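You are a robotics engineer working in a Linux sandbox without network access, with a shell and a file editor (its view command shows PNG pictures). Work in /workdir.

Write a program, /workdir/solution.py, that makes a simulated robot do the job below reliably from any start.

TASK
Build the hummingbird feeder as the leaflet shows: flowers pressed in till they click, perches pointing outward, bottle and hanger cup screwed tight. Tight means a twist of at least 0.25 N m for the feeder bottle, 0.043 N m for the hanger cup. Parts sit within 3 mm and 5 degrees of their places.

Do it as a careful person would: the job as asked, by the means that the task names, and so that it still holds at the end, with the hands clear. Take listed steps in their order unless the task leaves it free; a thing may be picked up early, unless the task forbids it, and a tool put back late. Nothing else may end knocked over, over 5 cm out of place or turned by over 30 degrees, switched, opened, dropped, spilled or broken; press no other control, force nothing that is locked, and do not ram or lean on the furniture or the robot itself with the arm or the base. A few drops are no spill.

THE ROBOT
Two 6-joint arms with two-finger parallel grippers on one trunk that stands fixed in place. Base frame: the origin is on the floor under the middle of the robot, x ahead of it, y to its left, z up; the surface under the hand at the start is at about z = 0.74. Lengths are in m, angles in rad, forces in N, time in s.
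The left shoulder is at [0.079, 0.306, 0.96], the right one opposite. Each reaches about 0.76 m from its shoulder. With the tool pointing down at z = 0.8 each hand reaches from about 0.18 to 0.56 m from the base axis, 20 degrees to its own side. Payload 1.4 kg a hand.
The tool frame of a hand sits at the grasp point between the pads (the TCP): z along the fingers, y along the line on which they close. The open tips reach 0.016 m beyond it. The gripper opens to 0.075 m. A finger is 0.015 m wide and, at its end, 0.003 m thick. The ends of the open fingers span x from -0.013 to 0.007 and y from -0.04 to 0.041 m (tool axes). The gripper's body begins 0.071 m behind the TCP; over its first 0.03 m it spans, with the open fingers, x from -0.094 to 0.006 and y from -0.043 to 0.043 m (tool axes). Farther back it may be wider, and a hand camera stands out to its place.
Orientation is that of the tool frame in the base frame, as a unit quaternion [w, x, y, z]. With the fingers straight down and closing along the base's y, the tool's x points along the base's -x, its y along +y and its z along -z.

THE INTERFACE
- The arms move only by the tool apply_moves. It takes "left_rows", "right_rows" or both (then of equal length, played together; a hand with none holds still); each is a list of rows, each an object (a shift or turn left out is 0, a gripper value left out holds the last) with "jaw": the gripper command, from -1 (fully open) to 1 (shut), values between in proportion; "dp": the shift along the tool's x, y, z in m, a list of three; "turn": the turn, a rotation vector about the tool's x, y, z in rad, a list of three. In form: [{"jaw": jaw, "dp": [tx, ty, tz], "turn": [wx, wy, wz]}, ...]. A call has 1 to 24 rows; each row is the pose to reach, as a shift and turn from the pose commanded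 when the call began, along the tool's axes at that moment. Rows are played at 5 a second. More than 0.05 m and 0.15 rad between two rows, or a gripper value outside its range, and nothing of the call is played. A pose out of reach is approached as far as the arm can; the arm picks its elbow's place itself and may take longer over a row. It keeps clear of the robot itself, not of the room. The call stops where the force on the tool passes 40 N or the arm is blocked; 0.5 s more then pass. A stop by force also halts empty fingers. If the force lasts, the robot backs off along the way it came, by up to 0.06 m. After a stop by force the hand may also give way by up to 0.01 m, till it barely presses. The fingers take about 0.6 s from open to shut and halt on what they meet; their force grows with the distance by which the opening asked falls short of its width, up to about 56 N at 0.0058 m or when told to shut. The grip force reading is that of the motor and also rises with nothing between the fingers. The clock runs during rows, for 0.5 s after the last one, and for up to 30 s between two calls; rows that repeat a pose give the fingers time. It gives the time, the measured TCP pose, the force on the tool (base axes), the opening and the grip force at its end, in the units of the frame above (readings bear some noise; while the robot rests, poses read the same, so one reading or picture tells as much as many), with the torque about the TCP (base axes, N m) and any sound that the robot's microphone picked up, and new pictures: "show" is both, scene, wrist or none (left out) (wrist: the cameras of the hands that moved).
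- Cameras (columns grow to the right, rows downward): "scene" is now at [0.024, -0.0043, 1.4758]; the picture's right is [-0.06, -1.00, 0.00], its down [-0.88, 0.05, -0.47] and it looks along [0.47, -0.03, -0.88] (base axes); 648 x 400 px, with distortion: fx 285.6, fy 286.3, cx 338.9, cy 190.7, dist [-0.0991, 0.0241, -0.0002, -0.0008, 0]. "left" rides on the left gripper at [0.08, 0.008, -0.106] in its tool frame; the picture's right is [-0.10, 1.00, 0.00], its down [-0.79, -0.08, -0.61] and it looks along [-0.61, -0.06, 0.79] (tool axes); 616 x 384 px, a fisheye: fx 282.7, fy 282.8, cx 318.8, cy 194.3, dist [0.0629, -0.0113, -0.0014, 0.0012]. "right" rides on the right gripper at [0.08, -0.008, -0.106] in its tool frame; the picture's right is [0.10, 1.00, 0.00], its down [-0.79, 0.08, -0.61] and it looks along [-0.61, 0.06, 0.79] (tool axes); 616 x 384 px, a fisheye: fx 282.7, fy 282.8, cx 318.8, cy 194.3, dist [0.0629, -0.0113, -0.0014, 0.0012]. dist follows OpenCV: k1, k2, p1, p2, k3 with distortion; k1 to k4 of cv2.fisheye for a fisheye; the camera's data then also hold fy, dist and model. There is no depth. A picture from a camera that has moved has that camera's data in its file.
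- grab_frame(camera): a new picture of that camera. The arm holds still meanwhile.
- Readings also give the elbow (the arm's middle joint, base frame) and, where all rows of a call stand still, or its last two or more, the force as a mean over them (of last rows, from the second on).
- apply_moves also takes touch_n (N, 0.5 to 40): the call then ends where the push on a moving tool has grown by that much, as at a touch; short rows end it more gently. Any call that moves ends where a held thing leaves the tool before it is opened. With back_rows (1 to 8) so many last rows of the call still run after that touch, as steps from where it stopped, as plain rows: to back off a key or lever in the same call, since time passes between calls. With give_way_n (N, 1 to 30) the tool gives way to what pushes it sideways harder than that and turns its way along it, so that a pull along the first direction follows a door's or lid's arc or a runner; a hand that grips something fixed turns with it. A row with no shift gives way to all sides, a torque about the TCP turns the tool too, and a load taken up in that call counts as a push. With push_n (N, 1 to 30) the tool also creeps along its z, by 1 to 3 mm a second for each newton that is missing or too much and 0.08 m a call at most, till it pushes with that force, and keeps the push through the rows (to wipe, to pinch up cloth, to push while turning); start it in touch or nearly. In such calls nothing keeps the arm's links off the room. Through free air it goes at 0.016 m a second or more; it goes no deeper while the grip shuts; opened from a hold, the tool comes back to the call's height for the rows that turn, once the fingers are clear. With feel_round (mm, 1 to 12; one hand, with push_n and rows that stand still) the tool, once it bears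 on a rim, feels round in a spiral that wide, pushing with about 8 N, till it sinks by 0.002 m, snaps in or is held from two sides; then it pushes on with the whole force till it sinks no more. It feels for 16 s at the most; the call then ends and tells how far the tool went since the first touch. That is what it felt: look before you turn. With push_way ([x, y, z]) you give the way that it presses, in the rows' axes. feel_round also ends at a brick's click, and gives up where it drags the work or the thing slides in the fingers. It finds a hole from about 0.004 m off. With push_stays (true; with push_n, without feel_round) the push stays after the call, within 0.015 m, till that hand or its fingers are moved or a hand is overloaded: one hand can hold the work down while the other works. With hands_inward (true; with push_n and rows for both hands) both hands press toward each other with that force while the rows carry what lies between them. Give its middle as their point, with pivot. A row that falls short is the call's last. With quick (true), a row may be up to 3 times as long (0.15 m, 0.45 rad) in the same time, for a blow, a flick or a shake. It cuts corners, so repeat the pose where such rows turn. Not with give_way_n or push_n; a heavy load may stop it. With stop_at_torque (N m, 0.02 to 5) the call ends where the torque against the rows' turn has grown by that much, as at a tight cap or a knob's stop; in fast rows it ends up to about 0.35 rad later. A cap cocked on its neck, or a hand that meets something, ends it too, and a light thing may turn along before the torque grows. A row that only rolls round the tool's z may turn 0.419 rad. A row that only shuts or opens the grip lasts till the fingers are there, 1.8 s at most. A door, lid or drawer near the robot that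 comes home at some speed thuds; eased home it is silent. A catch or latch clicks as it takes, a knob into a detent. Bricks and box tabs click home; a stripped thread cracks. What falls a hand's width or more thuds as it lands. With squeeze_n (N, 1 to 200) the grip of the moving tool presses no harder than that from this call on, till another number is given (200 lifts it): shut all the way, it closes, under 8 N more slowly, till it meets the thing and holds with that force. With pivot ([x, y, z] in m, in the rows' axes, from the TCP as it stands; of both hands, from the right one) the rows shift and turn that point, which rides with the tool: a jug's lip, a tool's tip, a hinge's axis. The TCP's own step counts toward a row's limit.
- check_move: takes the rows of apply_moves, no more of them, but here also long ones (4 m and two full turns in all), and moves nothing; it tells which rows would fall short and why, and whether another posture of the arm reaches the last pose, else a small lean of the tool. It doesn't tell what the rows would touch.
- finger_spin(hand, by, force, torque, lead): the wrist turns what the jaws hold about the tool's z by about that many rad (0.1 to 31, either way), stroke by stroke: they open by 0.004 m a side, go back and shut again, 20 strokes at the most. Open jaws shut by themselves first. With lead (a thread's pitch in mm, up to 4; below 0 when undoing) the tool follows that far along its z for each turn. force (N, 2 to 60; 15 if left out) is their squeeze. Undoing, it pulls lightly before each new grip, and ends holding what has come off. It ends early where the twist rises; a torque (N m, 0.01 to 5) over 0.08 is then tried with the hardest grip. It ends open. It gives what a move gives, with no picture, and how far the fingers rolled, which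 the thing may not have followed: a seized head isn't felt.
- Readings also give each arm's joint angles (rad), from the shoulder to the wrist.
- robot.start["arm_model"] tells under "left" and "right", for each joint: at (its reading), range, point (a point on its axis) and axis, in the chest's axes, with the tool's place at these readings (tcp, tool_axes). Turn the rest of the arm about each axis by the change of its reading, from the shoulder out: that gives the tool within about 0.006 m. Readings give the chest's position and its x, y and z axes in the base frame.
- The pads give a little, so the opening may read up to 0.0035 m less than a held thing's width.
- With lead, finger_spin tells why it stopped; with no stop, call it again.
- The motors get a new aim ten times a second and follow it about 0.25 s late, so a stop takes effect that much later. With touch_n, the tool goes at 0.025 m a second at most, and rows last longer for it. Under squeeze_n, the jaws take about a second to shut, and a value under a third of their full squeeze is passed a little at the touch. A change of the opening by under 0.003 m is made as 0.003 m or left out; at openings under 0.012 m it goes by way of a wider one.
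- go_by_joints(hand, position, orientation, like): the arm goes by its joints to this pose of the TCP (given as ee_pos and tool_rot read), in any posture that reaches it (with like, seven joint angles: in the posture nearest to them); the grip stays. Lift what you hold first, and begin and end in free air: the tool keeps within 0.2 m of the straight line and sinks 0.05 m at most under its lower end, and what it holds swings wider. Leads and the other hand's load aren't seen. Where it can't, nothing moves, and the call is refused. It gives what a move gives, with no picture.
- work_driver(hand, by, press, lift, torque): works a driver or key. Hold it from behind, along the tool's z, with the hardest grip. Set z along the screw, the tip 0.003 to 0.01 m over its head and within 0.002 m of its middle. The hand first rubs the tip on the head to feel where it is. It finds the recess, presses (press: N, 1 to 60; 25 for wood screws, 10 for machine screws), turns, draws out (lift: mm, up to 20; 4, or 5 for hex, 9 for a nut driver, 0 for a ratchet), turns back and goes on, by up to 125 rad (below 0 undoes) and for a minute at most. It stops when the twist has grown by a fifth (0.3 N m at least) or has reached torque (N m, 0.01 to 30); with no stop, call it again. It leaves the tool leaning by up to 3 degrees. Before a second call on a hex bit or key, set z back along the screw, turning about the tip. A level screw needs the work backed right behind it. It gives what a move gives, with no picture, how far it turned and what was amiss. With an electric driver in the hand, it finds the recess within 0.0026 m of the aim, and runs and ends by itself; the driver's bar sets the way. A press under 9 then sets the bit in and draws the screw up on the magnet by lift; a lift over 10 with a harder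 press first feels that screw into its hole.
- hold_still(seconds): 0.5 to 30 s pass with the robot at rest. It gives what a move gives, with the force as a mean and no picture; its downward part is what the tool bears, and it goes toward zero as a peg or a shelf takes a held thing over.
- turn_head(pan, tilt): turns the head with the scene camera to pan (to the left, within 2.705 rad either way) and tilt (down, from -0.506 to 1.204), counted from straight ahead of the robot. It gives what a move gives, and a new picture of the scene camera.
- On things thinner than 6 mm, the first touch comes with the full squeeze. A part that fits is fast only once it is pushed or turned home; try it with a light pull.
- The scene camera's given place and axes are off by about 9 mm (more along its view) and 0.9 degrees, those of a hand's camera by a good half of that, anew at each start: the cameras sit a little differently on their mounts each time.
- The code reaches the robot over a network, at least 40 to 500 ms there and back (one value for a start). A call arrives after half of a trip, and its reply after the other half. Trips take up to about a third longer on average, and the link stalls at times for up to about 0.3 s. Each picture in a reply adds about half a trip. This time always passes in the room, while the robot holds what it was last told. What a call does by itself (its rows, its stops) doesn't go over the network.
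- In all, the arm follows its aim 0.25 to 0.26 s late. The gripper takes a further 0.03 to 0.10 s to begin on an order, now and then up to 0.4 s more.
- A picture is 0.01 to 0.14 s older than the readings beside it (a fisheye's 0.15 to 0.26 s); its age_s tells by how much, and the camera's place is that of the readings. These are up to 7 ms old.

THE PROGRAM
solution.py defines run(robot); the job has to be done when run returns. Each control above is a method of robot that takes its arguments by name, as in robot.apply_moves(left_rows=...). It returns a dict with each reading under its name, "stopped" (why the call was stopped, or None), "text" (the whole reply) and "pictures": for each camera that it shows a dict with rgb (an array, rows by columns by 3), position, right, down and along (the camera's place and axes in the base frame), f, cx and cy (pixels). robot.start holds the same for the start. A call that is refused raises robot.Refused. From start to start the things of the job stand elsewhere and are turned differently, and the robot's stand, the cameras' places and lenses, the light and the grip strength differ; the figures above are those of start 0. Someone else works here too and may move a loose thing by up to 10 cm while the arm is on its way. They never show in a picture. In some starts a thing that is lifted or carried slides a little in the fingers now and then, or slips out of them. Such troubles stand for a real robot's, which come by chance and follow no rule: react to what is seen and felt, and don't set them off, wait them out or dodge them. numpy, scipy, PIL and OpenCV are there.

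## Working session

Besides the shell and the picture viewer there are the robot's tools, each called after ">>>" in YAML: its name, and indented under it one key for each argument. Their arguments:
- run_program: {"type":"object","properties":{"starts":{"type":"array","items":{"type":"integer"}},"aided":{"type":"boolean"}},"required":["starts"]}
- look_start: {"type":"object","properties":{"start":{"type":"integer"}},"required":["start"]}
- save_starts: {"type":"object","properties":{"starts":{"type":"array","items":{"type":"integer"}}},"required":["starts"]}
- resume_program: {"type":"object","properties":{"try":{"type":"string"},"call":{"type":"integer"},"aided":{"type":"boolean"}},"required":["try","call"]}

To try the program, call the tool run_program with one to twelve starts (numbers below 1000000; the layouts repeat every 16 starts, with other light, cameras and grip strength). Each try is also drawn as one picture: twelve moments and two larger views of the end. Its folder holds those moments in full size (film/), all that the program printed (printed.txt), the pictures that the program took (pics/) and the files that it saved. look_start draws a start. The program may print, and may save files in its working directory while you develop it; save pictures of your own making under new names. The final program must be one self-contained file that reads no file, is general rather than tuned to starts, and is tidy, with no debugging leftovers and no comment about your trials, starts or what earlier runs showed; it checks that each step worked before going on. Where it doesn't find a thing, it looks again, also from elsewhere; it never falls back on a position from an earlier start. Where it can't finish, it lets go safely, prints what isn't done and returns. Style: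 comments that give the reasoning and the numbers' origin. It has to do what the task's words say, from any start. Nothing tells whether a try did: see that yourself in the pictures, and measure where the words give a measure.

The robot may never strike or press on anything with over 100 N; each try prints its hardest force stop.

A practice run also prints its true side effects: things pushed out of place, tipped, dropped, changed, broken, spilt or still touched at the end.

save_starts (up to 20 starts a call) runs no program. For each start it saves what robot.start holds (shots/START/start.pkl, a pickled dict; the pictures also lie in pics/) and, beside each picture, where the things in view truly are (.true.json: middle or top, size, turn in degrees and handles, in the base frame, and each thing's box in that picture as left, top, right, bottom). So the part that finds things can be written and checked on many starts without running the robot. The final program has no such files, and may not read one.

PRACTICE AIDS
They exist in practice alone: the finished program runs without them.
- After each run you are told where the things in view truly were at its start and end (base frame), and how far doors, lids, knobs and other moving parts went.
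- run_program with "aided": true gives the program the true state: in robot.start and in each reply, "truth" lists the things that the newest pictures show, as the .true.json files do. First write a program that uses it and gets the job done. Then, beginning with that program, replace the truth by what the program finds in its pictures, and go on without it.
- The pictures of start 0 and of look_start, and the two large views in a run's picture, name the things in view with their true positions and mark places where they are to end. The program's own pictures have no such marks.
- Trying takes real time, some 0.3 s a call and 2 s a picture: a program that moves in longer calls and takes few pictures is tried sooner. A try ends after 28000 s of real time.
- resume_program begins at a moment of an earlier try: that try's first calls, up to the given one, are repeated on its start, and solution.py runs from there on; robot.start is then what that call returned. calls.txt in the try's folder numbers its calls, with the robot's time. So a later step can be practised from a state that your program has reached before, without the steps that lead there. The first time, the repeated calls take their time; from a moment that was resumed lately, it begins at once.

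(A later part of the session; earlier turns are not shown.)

```bash
cd /workdir/dev; cat src/40_belief.py src/50_arm.py
```

```text
# ---------------------------------------------------------------- the estimate

class Belief:
    """The joint covariance of all estimated quantities."""

    def __init__(self):
        self.nodes, self.covariance = [], np.zeros((0, 0))

    def add(self, node, size):
        start = len(self.covariance)
        self.covariance = np.pad(self.covariance, (0, size))
        self.nodes.append(node)
        return slice(start, start + size)

    def step(self, normal, gradient):
        """One Gauss-Newton step of the iterated Kalman update; gives the covariance that it would leave."""
        drift = np.concatenate([node.drift() for node in self.nodes])
        after = np.linalg.solve(np.eye(len(drift)) + self.covariance @ normal, self.covariance)
        change = after @ (gradient + normal @ drift) - drift
        for node in self.nodes:
            node.step(change[node.slot])
        return (after + after.T) / 2

    def accept(self, covariance):
        self.covariance = covariance
        for node in self.nodes:
            node.prior = node.value


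def spread(lengths, angles):
    return np.r_[np.broadcast_to(lengths, 3), np.broadcast_to(angles, 3)]


class Node:
    """A frame whose pose in its parent frame is estimated."""

    def __init__(self, belief, parent, value, deviation):
        self.belief, self.slot = belief, belief.add(self, len(deviation))
        self.reset(parent, value, deviation)

    def reset(self, parent, value, deviation):
        self.parent, self.value, self.prior = parent, value, value
        self.belief.covariance[self.slot] = self.belief.covariance[:, self.slot] = 0
        self.loosen(deviation)

    def blur(self, deviation):
        return np.diag(np.square(deviation))

    def loosen(self, deviation):
        self.belief.covariance[self.slot, self.slot] += self.blur(deviation)

    def pose(self):
        return self.value if self.parent is None else self.parent.pose() @ self.value

    def motions(self):
        return adjoint(self.pose())

    def jacobian(self):
        """How the frame moves (about the base frame's origin) with each estimated quantity."""
        out = np.zeros((6, len(self.belief.covariance))) if self.parent is None else self.parent.jacobian()
        out[:, self.slot] += self.motions()
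        return out

    def drift(self):
        return to_twist(inverse(self.prior) @ self.value)

    def step(self, change):
        self.value = self.value @ from_twist(change)


# ---------------------------------------------------------------- the arms

# Link lengths and joint ranges are those of robot.start["arm_model"], without its dummy third joint.
UPPER_ARM, FOREARM, WRIST, TOOL = 0.264, (0.245, 0.06), 0.074, (0.044, 0.1663)
LOWEST = np.array([-2.583, -1.536, 0.035, -1.536, 0.035, -2.059])
HIGHEST = np.array([3.019, 2.059, 3.054, 1.536, 3.107, 2.059])
# From the readings while pressing on the table: each joint's spring (N m / rad), and how far it stays
# behind its aim through friction (rad).
STIFFNESS = np.array([80, 80, 80, 10, 10, 10.0])
FRICTION = np.array([3.7, 13, 6.5, 5, 7, 5]) * 1e-3
SHORT_MOVE = np.array([0.8, 1.05, 0.7, 0.85, 0.85, 0.75])  # the share of that which shows in moves of a millimetre or two
PLAY = 0.003  # half the first joint's backlash; gravity keeps the others' to one side
# Rough link masses (link, centre, kg): only the trend of the sag matters, its size is estimated.
MASSES = ((1, (0, 0, 0.13), 1.2), (2, (0.12, 0, 0.05), 0.9), (3, (0.05, 0, 0.03), 0.45), (4, (0, 0, 0), 0.35),
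          (5, (-0.03, 0, -0.1), 0.8))
DOWN = turn(Y, np.pi)
# What the error model leaves unexplained at one posture.
WOBBLE = spread(0.7 * MM, 0.004)


def link_frames(sign, q):
    """The six link frames (the last is the tool's) over the arm's foot; sign is 1 for the right arm."""
    q = np.moveaxis(q, -1, 0)
    steps = (shift(z=0.04) @ turn(Z, sign * q[0]), shift(0.02) @ turn(Y, q[1]),
             shift(z=UPPER_ARM) @ turn(Y, q[2] - np.pi / 2), shift(FOREARM[0], 0, FOREARM[1]) @ turn(Y, q[3]),
             shift(WRIST) @ turn(Z, sign * (np.pi / 2 - q[4])),
             turn(X, sign * q[5]) @ turn(Y, np.pi / 2) @ shift(TOOL[0], 0, TOOL[1]))
    frames = [steps[0]]
    for step in steps[1:]:
        frames.append(frames[-1] @ step)
    return np.stack(frames, -3)


def joint_motions(sign, frames):
    """For each joint the motion that one rad gives (..., 6 components, 6 joints), about the frames' origin."""
    axes = np.stack([sign * frames[..., 0, :3, 2], frames[..., 1, :3, 1], frames[..., 2, :3, 1], frames[..., 3, :3, 1],
                     -sign * frames[..., 4, :3, 2], sign * frames[..., 4, :3, 0]], -2)
    return np.swapaxes(np.concatenate([np.cross(frames[..., :3, 3][..., [0, 1, 2, 3, 4, 4], :], axes), axes], -1), -1, -2)


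def joints_for(sign, pose):
    """Inverse kinematics, elbow up; NaN where the arm is too short."""
    wrist = apply(pose, np.array([-TOOL[0], 0, -TOOL[1]]))[..., 0, :]
    swing = np.arctan2(wrist[..., 1], wrist[..., 0])
    local = turn(Z, -swing) @ pose
    yaw, pitch = np.arcsin(np.clip(local[..., 1, 2], -1, 1)), np.arctan2(-local[..., 2, 2], local[..., 0, 2])
    out = np.hypot(wrist[..., 0], wrist[..., 1]) - 0.02 - WRIST * np.cos(pitch)
    up = wrist[..., 2] - 0.04 + WRIST * np.sin(pitch)
    span, fore = np.hypot(out, up), np.hypot(*FOREARM)
    with np.errstate(invalid="ignore"):
        shoulder = np.arctan2(out, up) - np.arccos((UPPER_ARM ** 2 + span ** 2 - fore ** 2) / (2 * UPPER_ARM * span))
        elbow = np.arccos((span ** 2 - UPPER_ARM ** 2 - fore ** 2) / (2 * UPPER_ARM * fore))
    elbow = elbow + np.arctan2(FOREARM[1], FOREARM[0])
    roll = turn(Z, -yaw) @ turn(Y, -pitch) @ local
    return np.stack([sign * swing, shoulder, elbow, (pitch - shoulder - elbow + 1.5 * np.pi) % (2 * np.pi) - np.pi,
                     np.pi / 2 - sign * yaw, sign * np.arctan2(roll[..., 2, 1], roll[..., 1, 1])], -1)


def leeway(q):
    """How far (rad) a posture is from a joint's end, a straight elbow or the wrist's gimbal lock."""
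    low, high = LOWEST + [0, 0, 0.45, 0, 0.15, 0], HIGHEST - [0, 0, 0, 0, 0.15, 0]
    return np.nan_to_num(np.minimum(q - low, high - q).min(-1), nan=-9)


class Joints(Node):
    """The chain from foot to tool.  Estimated for each joint: offset, sag under load, backlash."""

    def __init__(self, belief, foot, sign):
        # Offsets (rad), sag (rad / N m), backlash (rad) and the first joint's play, from fits to many views.
        usual = np.r_[np.zeros(6), 0, 0.4, 1.2, 3, 2, 2, 0, 0, 0, 2, 1, 0, 2.5] * 1e-3
        super().__init__(belief, foot, usual, np.r_[25, 15, 15, 35, 25, 35, 0, 0.5, 1.2, 2.5, 2.5, 2.5, 0, 0, 0, 2, 2, 1.5, 1.2] * 1e-3)
        self.sign, self.read, self.play, self.known = sign, np.zeros(6), 0.0, (None, None, None, None)

    def causes(self, q):
        """(..., 6, 19): what each estimated quantity adds to each joint's angle at these readings."""
        frames = link_frames(self.sign, q)
        motions, load = joint_motions(self.sign, frames), np.zeros(q.shape)
        for link, centre, mass in MASSES:
            place = apply(frames[..., link, :, :], np.array(centre))[..., 0, :]
            rise = motions[..., 2, :] + motions[..., 3, :] * place[..., 1:2] - motions[..., 4, :] * place[..., :1]
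            load -= 9.8 * mass * rise * (np.arange(6) <= link)
        eye = np.eye(6) + 0 * q[..., None]
        return np.concatenate([eye, eye * load[..., None], eye * np.tanh(load / 0.05)[..., None],
                               -eye[..., :1] * self.play_at(q)[..., None, None]], -1)

    def play_at(self, q):
        return np.clip(self.play + (q[..., 0] - self.read[0]) / PLAY, -1, 1)

    def frames(self, q):
        return self.parent.pose() @ link_frames(self.sign, q + self.causes(q) @ self.value)

    def pose(self):
        inputs = (self.read, self.value, self.parent.value)
        if any(new is not old for new, old in zip(inputs, self.known)):
            self.known = inputs + (self.frames(self.read)[5],)
        return self.known[3]

    def motions(self):
        return joint_motions(self.sign, self.frames(self.read)) @ self.causes(self.read)

    def drift(self):
        return self.value - self.prior

    def step(self, change):
        self.value = self.value + change


def camera_pose(picture):
    u, _, v = np.linalg.svd(np.c_[picture["right"], picture["down"], picture["along"]])
    return frame(u @ v, picture["position"])


def eased(count):
    t = np.arange(1, count + 1) / count
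    return t * t * (3 - 2 * t)


class Arm:
    """One arm: where its hand truly is, and moves that allow for its soft, sticky joints."""

    def __init__(self, robot, belief, side):
        self.robot, self.side, self.sign = robot, side, 1 if side == "right" else -1
        self.origin = shift(0.06, -0.3 * self.sign, 0.92)
        self.foot = Node(belief, None, self.origin, spread(2 * MM, (0.012, 0.02, 0.001)))
        self.joints = Joints(belief, self.foot, self.sign)
        self.hand = Node(belief, self.joints, np.eye(4), WOBBLE)
        self.held, self.grip, self.span = None, None, 0.0  # the part in the hand, by which of its grips, how wide
        self.jaw, self.heard = FULL_OPENING, ""
        self.note(robot.start)
        self.aim = self.q
        picture = robot.start["pictures"][side]
        self.camera = Node(belief, self.hand, inverse(self.read_pose(self.q)) @ camera_pose(picture),
                           spread((4 * MM, 4 * MM, 10 * MM), 0.01))
        self.cast = colour_cast(picture["rgb"])

    @property
    def q(self):
        return self.joints.read

    def pose(self):
        return self.hand.pose()

    def read_pose(self, q):
        return self.origin @ link_frames(self.sign, q)[..., 5, :, :]

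    def note(self, reply):
        """Take in a reply's readings.  The position is the steadiest of them, so it refines the angles."""
        q = np.delete(reply[self.side + "_joint angles"], 2)
        told = frame(Rotation.from_quat(np.roll(reply[self.side + "_tool_rot"], -1)).as_matrix(), reply[self.side + "_ee_pos"])
        frames = self.origin @ link_frames(self.sign, q)
        weights = 1 / spread(0.12 * MM, 0.001)
        rows = weights[:, None] * (adjoint(inverse(frames[5])) @ joint_motions(self.sign, frames))
        q = q + np.linalg.solve(rows.T @ rows + np.eye(6) / 0.0006 ** 2, rows.T @ (weights * to_twist(inverse(frames[5]) @ told)))
        # The unexplained error belongs to a posture: it fades as the arm moves on, and a new one comes.
        keep = np.exp(-abs(q - self.q).max() / 0.4)
        covariance = self.hand.belief.covariance
        covariance[self.hand.slot] *= keep
        covariance[:, self.hand.slot] *= keep
        self.hand.loosen(WOBBLE * np.sqrt(1.03 - keep ** 2))
        self.hand.value = self.hand.prior = from_twist(keep * to_twist(self.hand.value))
        self.joints.play, self.joints.read = self.joints.play_at(q), q
        self.width = reply[self.side + "_width"]
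        self.force, self.twist = np.array(reply[self.side + "_force"]), reply[self.side + "_moment"][2]
        self.heard += reply.get("text", "")

    def solve(self, poses):
        """The readings at which the hand truly has these poses."""
        true = joints_for(self.sign, inverse(self.foot.pose()) @ poses)
        q = true - self.joints.value[:6]
        good = leeway(q) > -0.1
        for _ in range(2):
            q[good] = true[good] - self.joints.causes(q[good]) @ self.joints.value
        return q

    def solve_near(self, poses):
        """The same close to the present posture, where the hand's present error holds too."""
        return self.solve(poses @ inverse(self.hand.value))

    def rows(self, aims):
        twists, last = to_twist(inverse(self.read_pose(self.aim)) @ self.read_pose(aims)), np.zeros(3)
        for twist in twists:  # past half a turn, a rotation vector has to run on and not flip
            twist[3:] = last = min(twist[3:], twist[3:] - 2 * np.pi * unit(twist[3:]), key=lambda way: np.linalg.norm(way - last))
        return {self.side + "_rows": [{"dp": t[:3].tolist(), "turn": t[3:].tolist(), "jaw": 1 - 2 * self.jaw / FULL_OPENING}
                                      for t in twists]}

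    def allowed(self, corners):
        """Whether the robot, which keeps clear of itself, would go through these postures."""
        postures = np.vstack([np.linspace(a, b, 24 // len(corners) + 1)[1:] for a, b in zip([self.q] + corners, corners)])
        try:
            return "short" not in self.robot.check_move(**self.rows(postures))["text"]
        except self.robot.Refused:
            return True  # too long to be checked in one go; play notices a row that falls short

    def play(self, aims, **options):
        """Send the joints' aims as rows.  Raises Failed if the robot stops or falls short on the way."""
        for some in np.array_split(aims, (len(aims) + 19) // 20):
            try:
                reply = self.robot.apply_moves(**self.rows(some), **options)
            except self.robot.Refused as refusal:
                raise Failed(f"the robot refuses a move of the {self.side} arm: {refusal}")
            self.note(reply)
            self.aim = some[-1]
            if reply["stopped"] or "out of reach" in reply["text"]:
                self.take_aim()
                raise Failed(f"the {self.side} arm stopped: {reply['stopped'] or 'out of reach'}")

    def take_aim(self):
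        """After a stop the robot's commanded pose is unknown: command the present one outright."""
        for _ in range(4):
            self.aim, pose = self.q, self.read_pose(self.q)
            try:
                return self.note(self.robot.go_by_joints(
                    hand=self.side, position=pose[:3, 3].tolist(), like=np.insert(self.q, 2, 0).tolist(),
                    orientation=np.roll(Rotation.from_matrix(pose[:3, :3]).as_quat(), 1).tolist()))
            except self.robot.Refused:  # too near the robot itself: up and away from it first
                away = pose[:3, :3].T @ [0.006, -0.004 * self.sign, 0.01]
                self.note(self.robot.apply_moves(**{self.side + "_rows": [{"dp": away.tolist()}]}))

    def bearing(self, q):
        """How far the joints' aims have to lead to bear the held part."""
        if not self.held:
            return np.zeros(6)
        return self.winding(q, apply(self.read_pose(q) @ self.held.value, self.held.shape.centre)[0], self.held.kind.weight * Z)

    def lead(self, ways, q=None):
        """What to add to the joints' aims so that they arrive, moving these ways (-1 to 1)."""
        return ways * FRICTION + self.bearing(self.q if q is None else q)

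    def spaced(self, aims):
        """The aims, with more between them wherever a step would pass a row's limits (0.05 m, 0.15 rad)."""
        if not np.isfinite(aims).all():
            raise Failed(f"the {self.side} arm cannot reach that far")
        out, last = [], self.aim
        for aim in aims:
            step = to_twist(inverse(self.read_pose(last)) @ self.read_pose(aim))
            count = int(max(np.linalg.norm(step[:3]) / 0.044, np.linalg.norm(step[3:]) / 0.135)) + 1
            out += list(np.linspace(last, aim, count + 1)[1:])
            last = aim
        return np.array(out)

    def leading(self, postures):
        """Aims for these postures, each joint's leading by its friction in the way that it moves."""
        ways = np.clip((self.aim - self.q - self.lead(0)) / FRICTION, -1, 1)
        aims, last = [], self.q
        for q in postures:
            ways = np.clip(ways + (q - last) / 0.001, -1, 1)
            aims.append(q + self.lead(ways, q))
            last = q
        return np.array(aims + aims[-1:])

    def follow(self, postures):
        self.play(self.spaced(self.leading(postures)))
        # Near itself the robot may cut a row a little short without a word; all later rows would be off by that.
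        lag = self.aim - self.q - self.lead(0)
        miss = to_twist(inverse(self.read_pose(self.q)) @ self.read_pose(self.q + lag - np.clip(lag, -2 * FRICTION, 2 * FRICTION)))
        if (abs(miss) > spread(5 * MM, 0.03)).any():
            self.take_aim()

    def winding(self, postures, point, force, torque=np.zeros(3)):
        """How far each joint's aim has to lead for the hand to exert this force at a point, and this torque."""
        return np.r_[force, torque + np.cross(point, force)] @ joint_motions(self.sign, self.joints.frames(postures)) / STIFFNESS

    def settle(self, held, target, allowed, tries=4):
        """Bring a frame that rides on the hand to a target, within what is allowed along and about its axes.

        The big joints stick and then jump by 2 mm or so, so the wrist makes the last, small corrections.
        Each move lands about 0.7 mm off by chance, so more tries only help by luck.
        """
        for _ in range(tries):
            pose = self.pose() @ held
            miss = to_twist(inverse(pose) @ target) / allowed
            if abs(miss).max() < 1:
                return
            rows = adjoint(inverse(pose)) @ joint_motions(self.sign, self.joints.frames(self.q)) / allowed[:, None]
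            for moving in (np.arange(6) > 2, np.ones(6, bool)):
                some = rows * moving
                step = np.linalg.solve(some.T @ some + np.eye(6) / 0.02 ** 2, some.T @ miss)
                if abs(rows @ step - miss).max() < 0.7:
                    break
            way = np.sign(step) * (abs(step) > 0.001)
            aim = self.q + step * abs(way) + self.lead(way * SHORT_MOVE)
            self.play(self.spaced([(self.aim + aim) / 2, aim, aim]))

    def travel(self, corners):
        """Straight in joint space from corner to corner, slowing at each so that the lag cuts none."""
        postures, last = [], self.q
        for q in corners:
            poses = self.read_pose(np.linspace(last, q, 9))
            steps = to_twist(inverse(poses[:-1]) @ poses[1:])
            count = 12 * max(np.linalg.norm(steps[:, :3], axis=1).max() / 0.04, np.linalg.norm(steps[:, 3:], axis=1).max() / 0.13)
            postures += list(last + eased(int(count) + 2)[:, None] * (q - last))
            last = q
        self.follow(postures)

    def line_to(self, pose, count):
        start = self.pose()
        return self.solve_near(start @ from_twist(eased(count)[:, None] * to_twist(inverse(start) @ pose)))

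    def glide(self, pose, pace=0.008):
        """In a straight line, at about that many m a row."""
        step = to_twist(inverse(self.pose()) @ pose)
        postures = self.line_to(pose, int(max(np.linalg.norm(step[:3]) / pace, np.linalg.norm(step[3:]) / 0.07)) + 2)
        if leeway(postures).min() < -0.02:
            raise Failed(f"the {self.side} arm cannot reach that far")
        self.follow(postures)

    def relax(self):
        """Aim where the joints are, so that they press on nothing."""
        aim = self.q + self.lead(0)
        self.play(self.spaced([(self.aim + aim) / 2, aim]))

    def press(self, point, force):
        """Push with a force at a point of the hand, building it up over a second."""
        aim = self.q + self.lead(0) + self.winding(self.q, point, force)
        try:
            self.play(self.spaced(self.aim + eased(5)[:, None] * (aim - self.aim)))
        except Failed:
            pass  # a hard push counts as a blocked arm; what it has done shows in the part

    def set_jaw(self, opening, **options):
        self.jaw = float(np.clip(opening, 0, FULL_OPENING))
        self.play(self.aim[None], **options)

    def load(self):
        """The weight (N) that the hand bears."""
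        return -self.robot.hold_still(seconds=2)[self.side + "_force"][2]

    def gripping(self):
        """Whether the shut fingers have a thing of the expected width between them; the pads give by up to 3.5 mm."""
        return self.width > max(self.span - 4 * MM, 0.4 * self.span)

    def view(self):
        return View(self.robot.grab_frame(camera=self.side)["pictures"][self.side], self.camera, self.cast)


def finger_spheres():
    """(x, y from the pad's plane, z, radius) of spheres that fill one finger."""
    out = []
    for z in (14, 11, 8, 4, 0, -5, -10, -16, -23, -31, -41, -53):
        x, inner, outer = (np.interp(z, FINGER[:, 0], FINGER[:, k]) for k in (1, 2, 3))
        inner *= z < -25  # the pads themselves are flat
        r = (outer - inner) / 2
        count = int((FINGER_EDGE - x - 2 * r) / max(1.6 * r, 3.2)) + 2
        out += [(along, inner + r, z, r) for along in np.linspace(x + r, FINGER_EDGE - r, count)]
    return np.array(out) * MM


FINGER_SPHERES = finger_spheres()
# Finger slide, roll housing and camera with its stalk (tool frame), and the links (link, x, z, radius), in mm.
BODY_SPHERES = np.array([(x, y, -84, 20) for x in (-80, -56, -32, -8) for y in (-30, 0, 30)]
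                        + [(-44, 0, z, 37) for z in (-115, -145, -175, -200)]
                        + [(10, 0, -122, 16), (35, 0, -124, 14), (60, 0, -122, 14), (88, 0, -118, 27)]) * MM
LINK_SPHERES = ([(1, 0, z, 50) for z in (130, 200, 264)] + [(2, x, 60, 48) for x in (40, 90, 140, 190, 245)]
                + [(3, 37, 20, 48), (3, 74, 35, 48)])


def hand_spheres(opening):
    finger = FINGER_SPHERES + [0, opening / 2, 0, 0]
    return np.vstack([finger, finger * [1, -1, 1, 1], BODY_SPHERES])


def arm_spheres(frames, opening):
    """Centres (..., n, 3) and radii of spheres round the whole arm."""
    hand = hand_spheres(opening)
    links = [apply(frames[..., link, :, :], np.array([x, 0, z]) * MM) for link, x, z, _ in LINK_SPHERES]
    return (np.concatenate([apply(frames[..., 5, :, :], hand[:, :3])] + links, -2),
            np.r_[hand[:, 3], [r * MM for *_, r in LINK_SPHERES]])


def gaps(centres, radii, other_centres, other_radii):
    """For each of the first spheres, the gap to the nearest of the others."""
    squares = (centres ** 2).sum(-1)[..., None] + (other_centres ** 2).sum(-1) - 2 * centres @ other_centres.T
    return (np.sqrt(np.maximum(squares, 0)) - other_radii).min(-1) - radii
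```

```bash
cd /workdir/dev; cat src/55_kinds.py src/60_scene.py
```

```text
# ---------------------------------------------------------------- the kinds of things, and how to hold them

class Grips:
    """Hand poses in a part's frame, with the width between the pads and whether they do for mounting."""

    def __init__(self, shape, spots, weight):
        """spots: (middle between the pads, turns of the closing line y, width, mm from the fingertips, mounts)."""
        poses, widths, mounts = [], [], []
        for middle, turns, width, inset, mount in spots:
            some = combos(shift(*np.multiply(middle, MM)), turns, turn(Y, circle(24)), turn(Z, [0, np.pi]),
                          shift(z=(inset - FINGER[-1, 0]) * MM))
            some = some[self.gap(shape, some, (width + 5) * MM) > 1.5 * MM]
            poses.append(some)
            widths += [width * MM] * len(some)
            mounts.append(-some[:, 2, 2] > mount)
        self.poses, self.widths, self.mounts = np.concatenate(poses), np.array(widths), np.concatenate(mounts)
        # Thin spots make poor grips, and so do those far from the middle of a heavy part: it may swing round.
        levers = np.linalg.norm(self.poses[:, :3, 3] - shape.centre, axis=1)
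        self.costs = 0.8 * (self.widths < 6 * MM) + 4 * ramp(weight * levers, 0.07, 0.09)

    @staticmethod
    def gap(shape, poses, opening):
        """How near the fingers are to the part itself."""
        hand = hand_spheres(opening)
        return (shape.distance(apply(poses, hand[:, :3]), 0.05) - hand[:, 3]).min(-1)


class Kind:
    """period: the turn about z after which it looks the same.  tumbles: the orientations to try when it may
    lie any way.  level: it normally stands flat.  squeeze, weight: in N."""

    def __init__(self, name, shape, colour, period, tumbles=None, level=False, spots=(), squeeze=25, weight=0.0, screwed=False):
        self.name, self.shape, self.colour, self.period = name, shape, colour, period
        self.tumbles, self.level, self.squeeze, self.weight, self.screwed = tumbles, level, squeeze, weight, screwed
        self.grips = Grips(shape, spots, weight) if spots else None


def half_turn(count):
    return turn(Z, circle(count, np.pi))


# A grip mounts its part if the fingers point down the part's axis at least this well (a cosine).
# What is to be screwed has to be held straight from behind.
SLANTED, STRAIGHT, NEVER = 0.49, 0.999, 2
BASIN = Kind("basin", basin_shape(), CLEAR, 2 * np.pi / 3, level=True, weight=2.0,
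             spots=[((x, y, 15), turn(Z, angle), 16.6, 5.5, NEVER) for (x, y), angle in zip(on_thirds(SOCKET_CIRCLE + 3), THIRDS)])
COVER = Kind("cover", cover_shape(), RED, 2 * np.pi / 3, all_turns(120, 4, 2 * np.pi / 3), level=True,
             spots=[((0, 0, z), half_turn(9), 46.6, 5.5, SLANTED) for z in (12, 14.5)])
FLOWER = Kind("flower", flower_shape(), YELLOW, np.pi / 3, all_turns(100, 2, np.pi / 3),
              spots=[((0, 0, 20), half_turn(3), 22.9, 4.5, SLANTED), ((0, 0, 5), half_turn(6), 7.4, 5, NEVER),
                     ((0, 0, 20), turn(Z, 30 * DEG) @ half_turn(3), 24.9, 4.5, NEVER)])
PERCH = Kind("perch", perch_shape(), GREEN, 2 * np.pi, all_turns(150, 20),
             spots=[((0, 0, 28), half_turn(1), 13.1, 6, SLANTED), ((2, 0, 31), half_turn(1), 13.1, 4.5, SLANTED),
                    ((0, 0, 8), half_turn(2), 10.1, 5, NEVER), ((21, 0, 25), turn(X, circle(12, np.pi)), 5, 4, NEVER)]
             + [((33.5, y, 25), turn(Y, circle(12, np.pi)) @ turn(Z, np.pi / 2), 5, 4, NEVER) for y in (-13, 13)])
BOTTLE = Kind("bottle", bottle_shape(), RED, 0, all_turns(500, 1), squeeze=45, weight=1.6, screwed=True,
              spots=[((0, 0, z), half_turn(4), 55, 10, mount) for z, mount in ((42, NEVER), (56, NEVER), (80, NEVER), (108, STRAIGHT))]
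              + [((0, 0, 9), half_turn(12), 25.2, 6, NEVER)])
CUP = Kind("hanger cup", cup_shape(), COPPER, np.pi, all_turns(180, 3, np.pi), squeeze=15, screwed=True,
           spots=[((0, 0, 24), half_turn(12), 45.2, 6, STRAIGHT), ((0, 0, 3.5), half_turn(12), 18.8, 5, NEVER)])
# The boards that the parts came on are only known as obstacles.
BOARDS = [Kind("flower board", flower_board_shape(), BOARD, np.pi, level=True),
          Kind("perch board", perch_board_shape(), BOARD, 2 * np.pi, level=True),
          Kind("bottle rack", rack_shape(), BOARD, 2 * np.pi, level=True)]
# The gripper's body and roll housing, as far as they hide things from the other camera.
HAND_BODY = Shape([(prism(oblong(-94, 6, -43, 43), -101, -57), NOTHING), (prism(ring(32, 10, (-44, 0)), -200, -100), NOTHING)])

# How far a thing may have shifted unseen: standing flat, lying any way, in the fingers, mounted.
SLACK_LEVEL, SLACK_LOOSE = spread((0.02, 0.02, 0), (0, 0, 0.2)), spread(0.008, 0.15)
SLACK_HELD, SLACK_MOUNTED = spread(3 * MM, 0.15), spread(2.5 * MM, 0.1)


class Thing(Node):
    def __init__(self, belief, kind):
        self.kind, self.shape, self.known, self.slack = kind, kind.shape, False, SLACK_LOOSE
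        self.failed, self.turned = [], 0.0  # the picks that did not work; how far it has been screwed down
        super().__init__(belief, None, np.eye(4), np.zeros(6))

    def give(self):
        """Its motions for shifts along and turns about the axes in which it gives: at its middle, its seat or the pads."""
        seat = np.eye(4) if isinstance(self.parent, Thing) else inverse(self.value)
        axes = adjoint(shift(*self.shape.centre) if self.parent is None else seat)
        axes[5] *= self.kind.period > 0  # no picture shows a round thing's turn about its axis
        return axes

    def blur(self, deviation):
        return self.give() @ super().blur(deviation) @ self.give().T

    def put(self, parent, pose, deviation, slack):
        self.reset(parent, pose if parent is None else inverse(parent.pose()) @ pose, deviation)
        self.known, self.slack = True, slack

    def lose(self):
        self.put(None, self.pose(), SLACK_LOOSE, SLACK_LOOSE)
        self.known = False

    def stand(self, pose, doubt):
        """Level on the table at this place and heading."""
        pose = shift(pose[0, 3], pose[1, 3], TABLE) @ turn(Z, heading(pose))
        self.put(None, pose, spread((doubt, doubt, 1 * MM), (0.003, 0.003, doubt / 0.04)), SLACK_LEVEL)

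    def trouble(self, arm):
        """An added cost for each grip: those like one that has failed are tried last."""
        poses = self.kind.grips.poses
        return sum((3 * ramp(angle_between(poses, pick.grip), 0.7, 0) for pick in self.failed if pick.arm is arm), np.zeros(len(poses)))

    def middle(self):
        return apply(self.pose(), self.shape.centre)[0]


# ---------------------------------------------------------------- what is where

def support(count):
    """The share of an outline that was found; a few points alone prove little."""
    return count[0] / (count[1] + 4)


def evidence(covariance, normal, gradient):
    """The log likelihood, but for a constant, of a measurement under a prior."""
    blend = np.eye(6) + covariance @ normal
    return (gradient @ np.linalg.solve(blend, covariance @ gradient) - np.linalg.slogdet(blend)[1]) / 2


class Fit:
    """A shape, with all that is mounted on it, laid on its edges in a view."""

    def __init__(self, view, members, others, pose, prior, reaches):
        start = pose
        for reach in reaches:
            self.measured = [pose @ local for _, local in members]
            own = [(shape, where) for (shape, _), where in zip(members, self.measured)]
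            self.terms = [view.measure(shape, where, others + own, reach) for shape, where in own]
            normal, gradient, self.count = (sum(values) for values in zip(*self.terms))
            axes = adjoint(pose)
            self.normal, drift = axes.T @ normal @ axes, to_twist(inverse(start) @ pose)
            change = np.linalg.solve(np.eye(6) + prior @ self.normal, prior @ (axes.T @ gradient + self.normal @ drift))
            pose = pose @ from_twist(change - drift)
        self.pose, self.support = pose, support(self.count)
        if members[0][0].glossy.any():
            self.distrust(apply(inverse(pose), view.pose[:3, 3])[0], members[0][0])

    def distrust(self, eye, shape):
        """Reflections shift a glossy outline and change its width, which looks like depth; seen end on, it tells no tilt."""
        sight = unit(eye - shape.centre)
        tilt = 0.01 + 0.1 * ramp(abs(sight[2]), 0.75, 0.87)
        near = adjoint(self.pose @ shift(z=np.clip(eye[2], 0.02, 0.13) if tilt > 0.02 else shape.centre[2]))
        errors = near @ np.c_[np.diag(spread(0.6 * MM, tilt)), spread(4 * MM * sight, 0), spread(0, 0.06 * np.cross(Z, sight))]
        normal, gradient, count = self.terms[0]
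        blend = np.linalg.inv(np.eye(6) + normal @ errors @ errors.T)
        self.terms[0] = blend @ normal, blend @ gradient, count
        self.normal = adjoint(self.pose).T @ blend @ normal @ adjoint(self.pose)


MOVED, ANYWHERE = 0.13, 0.3  # how far a thing is sought: others move things by up to 0.1 m
NARROW, WIDE = (5, 4, 3, 2, 2), (12, 10, 8, 6, 4, 3, 2, 2)  # how far (px) edges are sought, step by step


class Scene:
    """Both arms and all things in one estimate, and its update from pictures."""

    def __init__(self, robot):
        self.robot, self.belief, self.chance = robot, Belief(), np.random.default_rng(0)
        self.left, self.right = self.arms = [Arm(robot, self.belief, side) for side in ("left", "right")]
        self.parts = [Thing(self.belief, kind) for kind in [BASIN, COVER, BOTTLE, CUP] + [FLOWER, PERCH] * 3]
        self.boards = [Thing(self.belief, kind) for kind in BOARDS]
        self.things = self.parts + self.boards
        self.basin, self.cover, self.bottle, self.cup = self.parts[:4]
        picture = robot.turn_head(pan=0.0, tilt=1.0)["pictures"]["scene"]  # straight ahead shows the whole table
        self.head = Node(self.belief, None, camera_pose(picture), spread((5 * MM, 5 * MM, 9 * MM), 0.012))

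    def other(self, arm):
        return self.right if arm is self.left else self.left

    def family(self, thing):
        return [thing] + [part for part in self.things if part.known and part.parent is thing]

    def members(self, thing):
        back = inverse(thing.pose())
        return [(part.shape, back @ part.pose()) for part in self.family(thing)]

    def bodies(self, without):
        return ([(thing.shape, thing.pose()) for thing in self.things if thing.known and thing not in without]
                + [(shape, arm.pose()) for arm in self.arms if arm.hand not in without
                   for shape in (fingers_shape(arm.width), HAND_BODY)])

    def known_points(self, without, spacing=3 * MM):
        clouds = [apply(part.pose(), part.shape.skin(spacing)[0]) for part in self.parts if part.known and part not in without]
        return np.vstack(clouds + [np.zeros((0, 3))])

    def relative(self, node, other):
        """How a node's pose as seen from another changes with the estimated quantities, in its own axes."""
        return adjoint(inverse(node.pose())) @ (node.jacobian() - other.jacobian())

    def doubt(self, node, other):
        rows = self.relative(node, other)
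        return rows @ self.belief.covariance @ rows.T

    def linearised(self, view, nodes, fit):
        """A fit as normal equations for all estimated quantities."""
        normal, gradient = 0, 0
        for node, measured, (node_normal, node_gradient, _) in zip(nodes, fit.measured, fit.terms):
            own, rows = adjoint(measured), self.relative(node, view.camera)
            weight = own.T @ node_normal @ own
            miss = to_twist(inverse(measured) @ view.pose @ inverse(view.camera.pose()) @ node.pose())
            normal, gradient = normal + rows.T @ weight @ rows, gradient + rows.T @ (own.T @ node_gradient - weight @ miss)
        return normal, gradient

    def update(self, view, nodes, fit):
        for _ in range(3):
            covariance = self.belief.step(*self.linearised(view, nodes, fit))
        self.belief.accept(covariance)
        view.pose = view.camera.pose()

    def see_fingers(self, arm, view):
        """The fingers' outline ties the camera to the hand.  Tells whether it was found."""
        fingers, prior = [(fingers_shape(arm.width), np.eye(4))], self.doubt(arm.hand, arm.camera)
        # The camera may be farther off its place than edges are sought, most of all along its view.
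        starts = view.pose @ combos(shift([0, -0.006, 0.006]), shift(y=[0, -0.006, 0.006]), shift(z=[0, -0.012, 0.012]))
        fit = max((Fit(view, fingers, [], start @ inverse(view.pose) @ arm.pose(), prior, (8, 6, 4, 3, 2, 2)) for start in starts),
                  key=lambda fit: fit.support)
        if fit.support > 0.55:
            self.update(view, [arm.hand], fit)
        return fit.support > 0.55

    def rematch(self, view, thing, reach):
        """Poses near the believed one, shifted and turned on the table, that suit the colours in a view."""
        spacing = 0.7 * match_cell(thing.shape.radius)
        skins = [(apply(local, shape.skin(spacing)[0]), shape.skin(spacing)[1]) for shape, local in self.members(thing)]
        turns = turn(Z, np.arange(-55, 61 if reach < ANYWHERE else 301, 5) * DEG) @ frame(thing.pose()[:3, :3])
        return match_poses([view], np.vstack([s[0] for s in skins]), np.concatenate([s[1] for s in skins]), turns,
                           thing.middle(), reach, (0,) if thing.slack is SLACK_LEVEL else (0, 0.008), 3,
                           self.known_points(self.family(thing)))

    def observe(self, view, thing, reach=MOVED):
        """Update the estimate with a thing's outline in a view.  Tells whether it was found.

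        If it is not where it should be, it is sought as far as it may have slid or, by reach, been moved.
        With no reach it is taken to have stayed put.
        """
        view.pose = view.camera.pose()
        family, members, pose = self.family(thing), self.members(thing), thing.pose()
        others, tight, slack = self.bodies(family), self.doubt(thing, view.camera), thing.blur(thing.slack) * (reach > 0)
        sure = 0.5 if self.bottle in family else 0.62  # reflections break up the bottle's outline
        fit = Fit(view, members, others, pose, tight, NARROW)
        if fit.support < sure + 0.15 and (reach or thing.parent):
            starts = [pose]
            if fit.support < sure and thing.parent is None:
                starts += self.rematch(view, thing, reach)
            elif fit.support < sure and reach:
                starts += list(pose @ from_twist(1.5 * np.vstack([np.eye(6), -np.eye(6)]) * thing.slack @ thing.give().T))
            for start in starts:
                wide = Fit(view, members, others, start, tight + slack, WIDE)
                if wide.support > fit.support + (0.06 if start is pose or thing.parent is None else 0.12):
                    fit = wide
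                if fit.support > sure + 0.15:
                    break
        if fit.support < sure - 0.15 or fit.count[0] < 18:
            return False
        miss = fit.normal @ to_twist(inverse(pose) @ fit.pose)
        moved = evidence(tight + slack, fit.normal, miss) > evidence(tight, fit.normal, miss) + 3
        if moved and (fit.support < sure - 0.05 or fit.count[0] < 28):
            return False
        if moved and thing.slack is SLACK_LEVEL:
            thing.stand(fit.pose, 0.02)
        elif moved:
            thing.put(thing.parent, fit.pose, thing.slack, thing.slack)
        self.update(view, family, fit)
        if thing.slack is SLACK_LOOSE:
            self.ground(thing)
        return True

    def ground(self, thing):
        """A loose part that is found near the table's top, or under it, rests on it."""
        points = apply(thing.pose(), thing.shape.vertices)
        lowest = points[points[:, 2].argmin()]
        miss = TABLE - lowest[2]
        if miss > -3 * MM:
            row = np.r_[Z, np.cross(lowest, Z)] @ thing.jacobian() / (1.5 * MM)
            self.belief.accept(self.belief.step(np.outer(row, row), row * miss / (1.5 * MM)))

    def identify(self, views, place, things):
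        """Which of these unplaced things lies at a place, and how.  The arm is still at the last view."""
        # It may lie on a board or, if it has been dropped there, on the basin.
        tried, lifts = [], np.arange(0, 0.04 if np.linalg.norm(place - self.basin.middle()) < 0.08 else 0.011, 0.005)
        for thing in {thing.kind: thing for thing in things}.values():
            kind = thing.kind
            points, colours = kind.shape.skin(0.7 * match_cell(kind.shape.radius))
            level = turn(Z, circle(round(kind.period / (3 * DEG)), kind.period)) if kind.level else None
            for turns in (level, kind.tumbles):
                if turns is None or (kind.level and turns is not level and tried[-1][0] > 0.55):
                    continue
                flat = turns is level
                # Both views together tell most, but only where the arm's error is the same in both.
                poses = [pose for some, heights in ((views, lifts), (views[:1], (0,)), (views[1:], (0,)))
                         for pose in match_poses(some, points, colours, turns, place, 0.02 + 0.7 * kind.shape.radius,
                                                 (0,) if flat else heights, 2 if flat else 4, self.known_points(()))]
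                fits = [self.judge(views, kind.shape, pose, flat) + (thing, flat) for pose in poses]
                tried.append(max(fits, key=lambda entry: entry[0]))
        score, pose, thing, flat = max(tried, key=lambda entry: entry[0])
        for twist in self.chance.normal(0, spread(2 * MM, 0.18), (12, 6)):  # out of a false minimum
            if 0.4 < score < 0.82 and not flat:
                start = pose @ shift(*thing.shape.centre) @ from_twist(twist) @ shift(*-thing.shape.centre)
                score, pose = max((score, pose), self.judge(views, thing.shape, start, flat), key=lambda entry: entry[0])
        if score < (0.48 if thing.kind is BOTTLE else 0.55 if thing in self.boards else 0.6):
            return None
        if thing.kind is BOTTLE:  # it is eight-sided and lies on one of its flats
            pose = pose @ turn(Z, np.arctan2(pose[2, 1], pose[2, 0]))
        if flat:
            thing.stand(pose, 3 * MM)
        else:
            thing.put(None, pose, spread(3 * MM, 0.1), SLACK_LOOSE)
        self.observe(views[-1], thing, 0)
        return thing

    def judge(self, views, shape, pose, flat):
        """A guessed pose refined on the views in turn, each of which may be off by its own error; and its support."""
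        members, others, counts = [(shape, np.eye(4))], self.bodies(()), []
        doubt = prior = np.diag((spread((0.01, 0.01, 2 * MM), (0.005, 0.005, 0.1)) if flat else spread(8 * MM, 0.25)) ** 2)
        for view, reaches in zip(views * 2, (WIDE, WIDE, WIDE[2:], WIDE[2:])):
            fit = Fit(view, members, others, pose, doubt, reaches)
            doubt = np.linalg.inv(np.linalg.inv(prior) + fit.normal) + np.diag(spread(2.5 * MM, 0.01) ** 2)
            pose, counts = fit.pose, counts + [fit.count]
            if len(counts) == 2 and max(map(support, counts)) < 0.3:
                break
        return support(sum(counts[-2:])), pose
```

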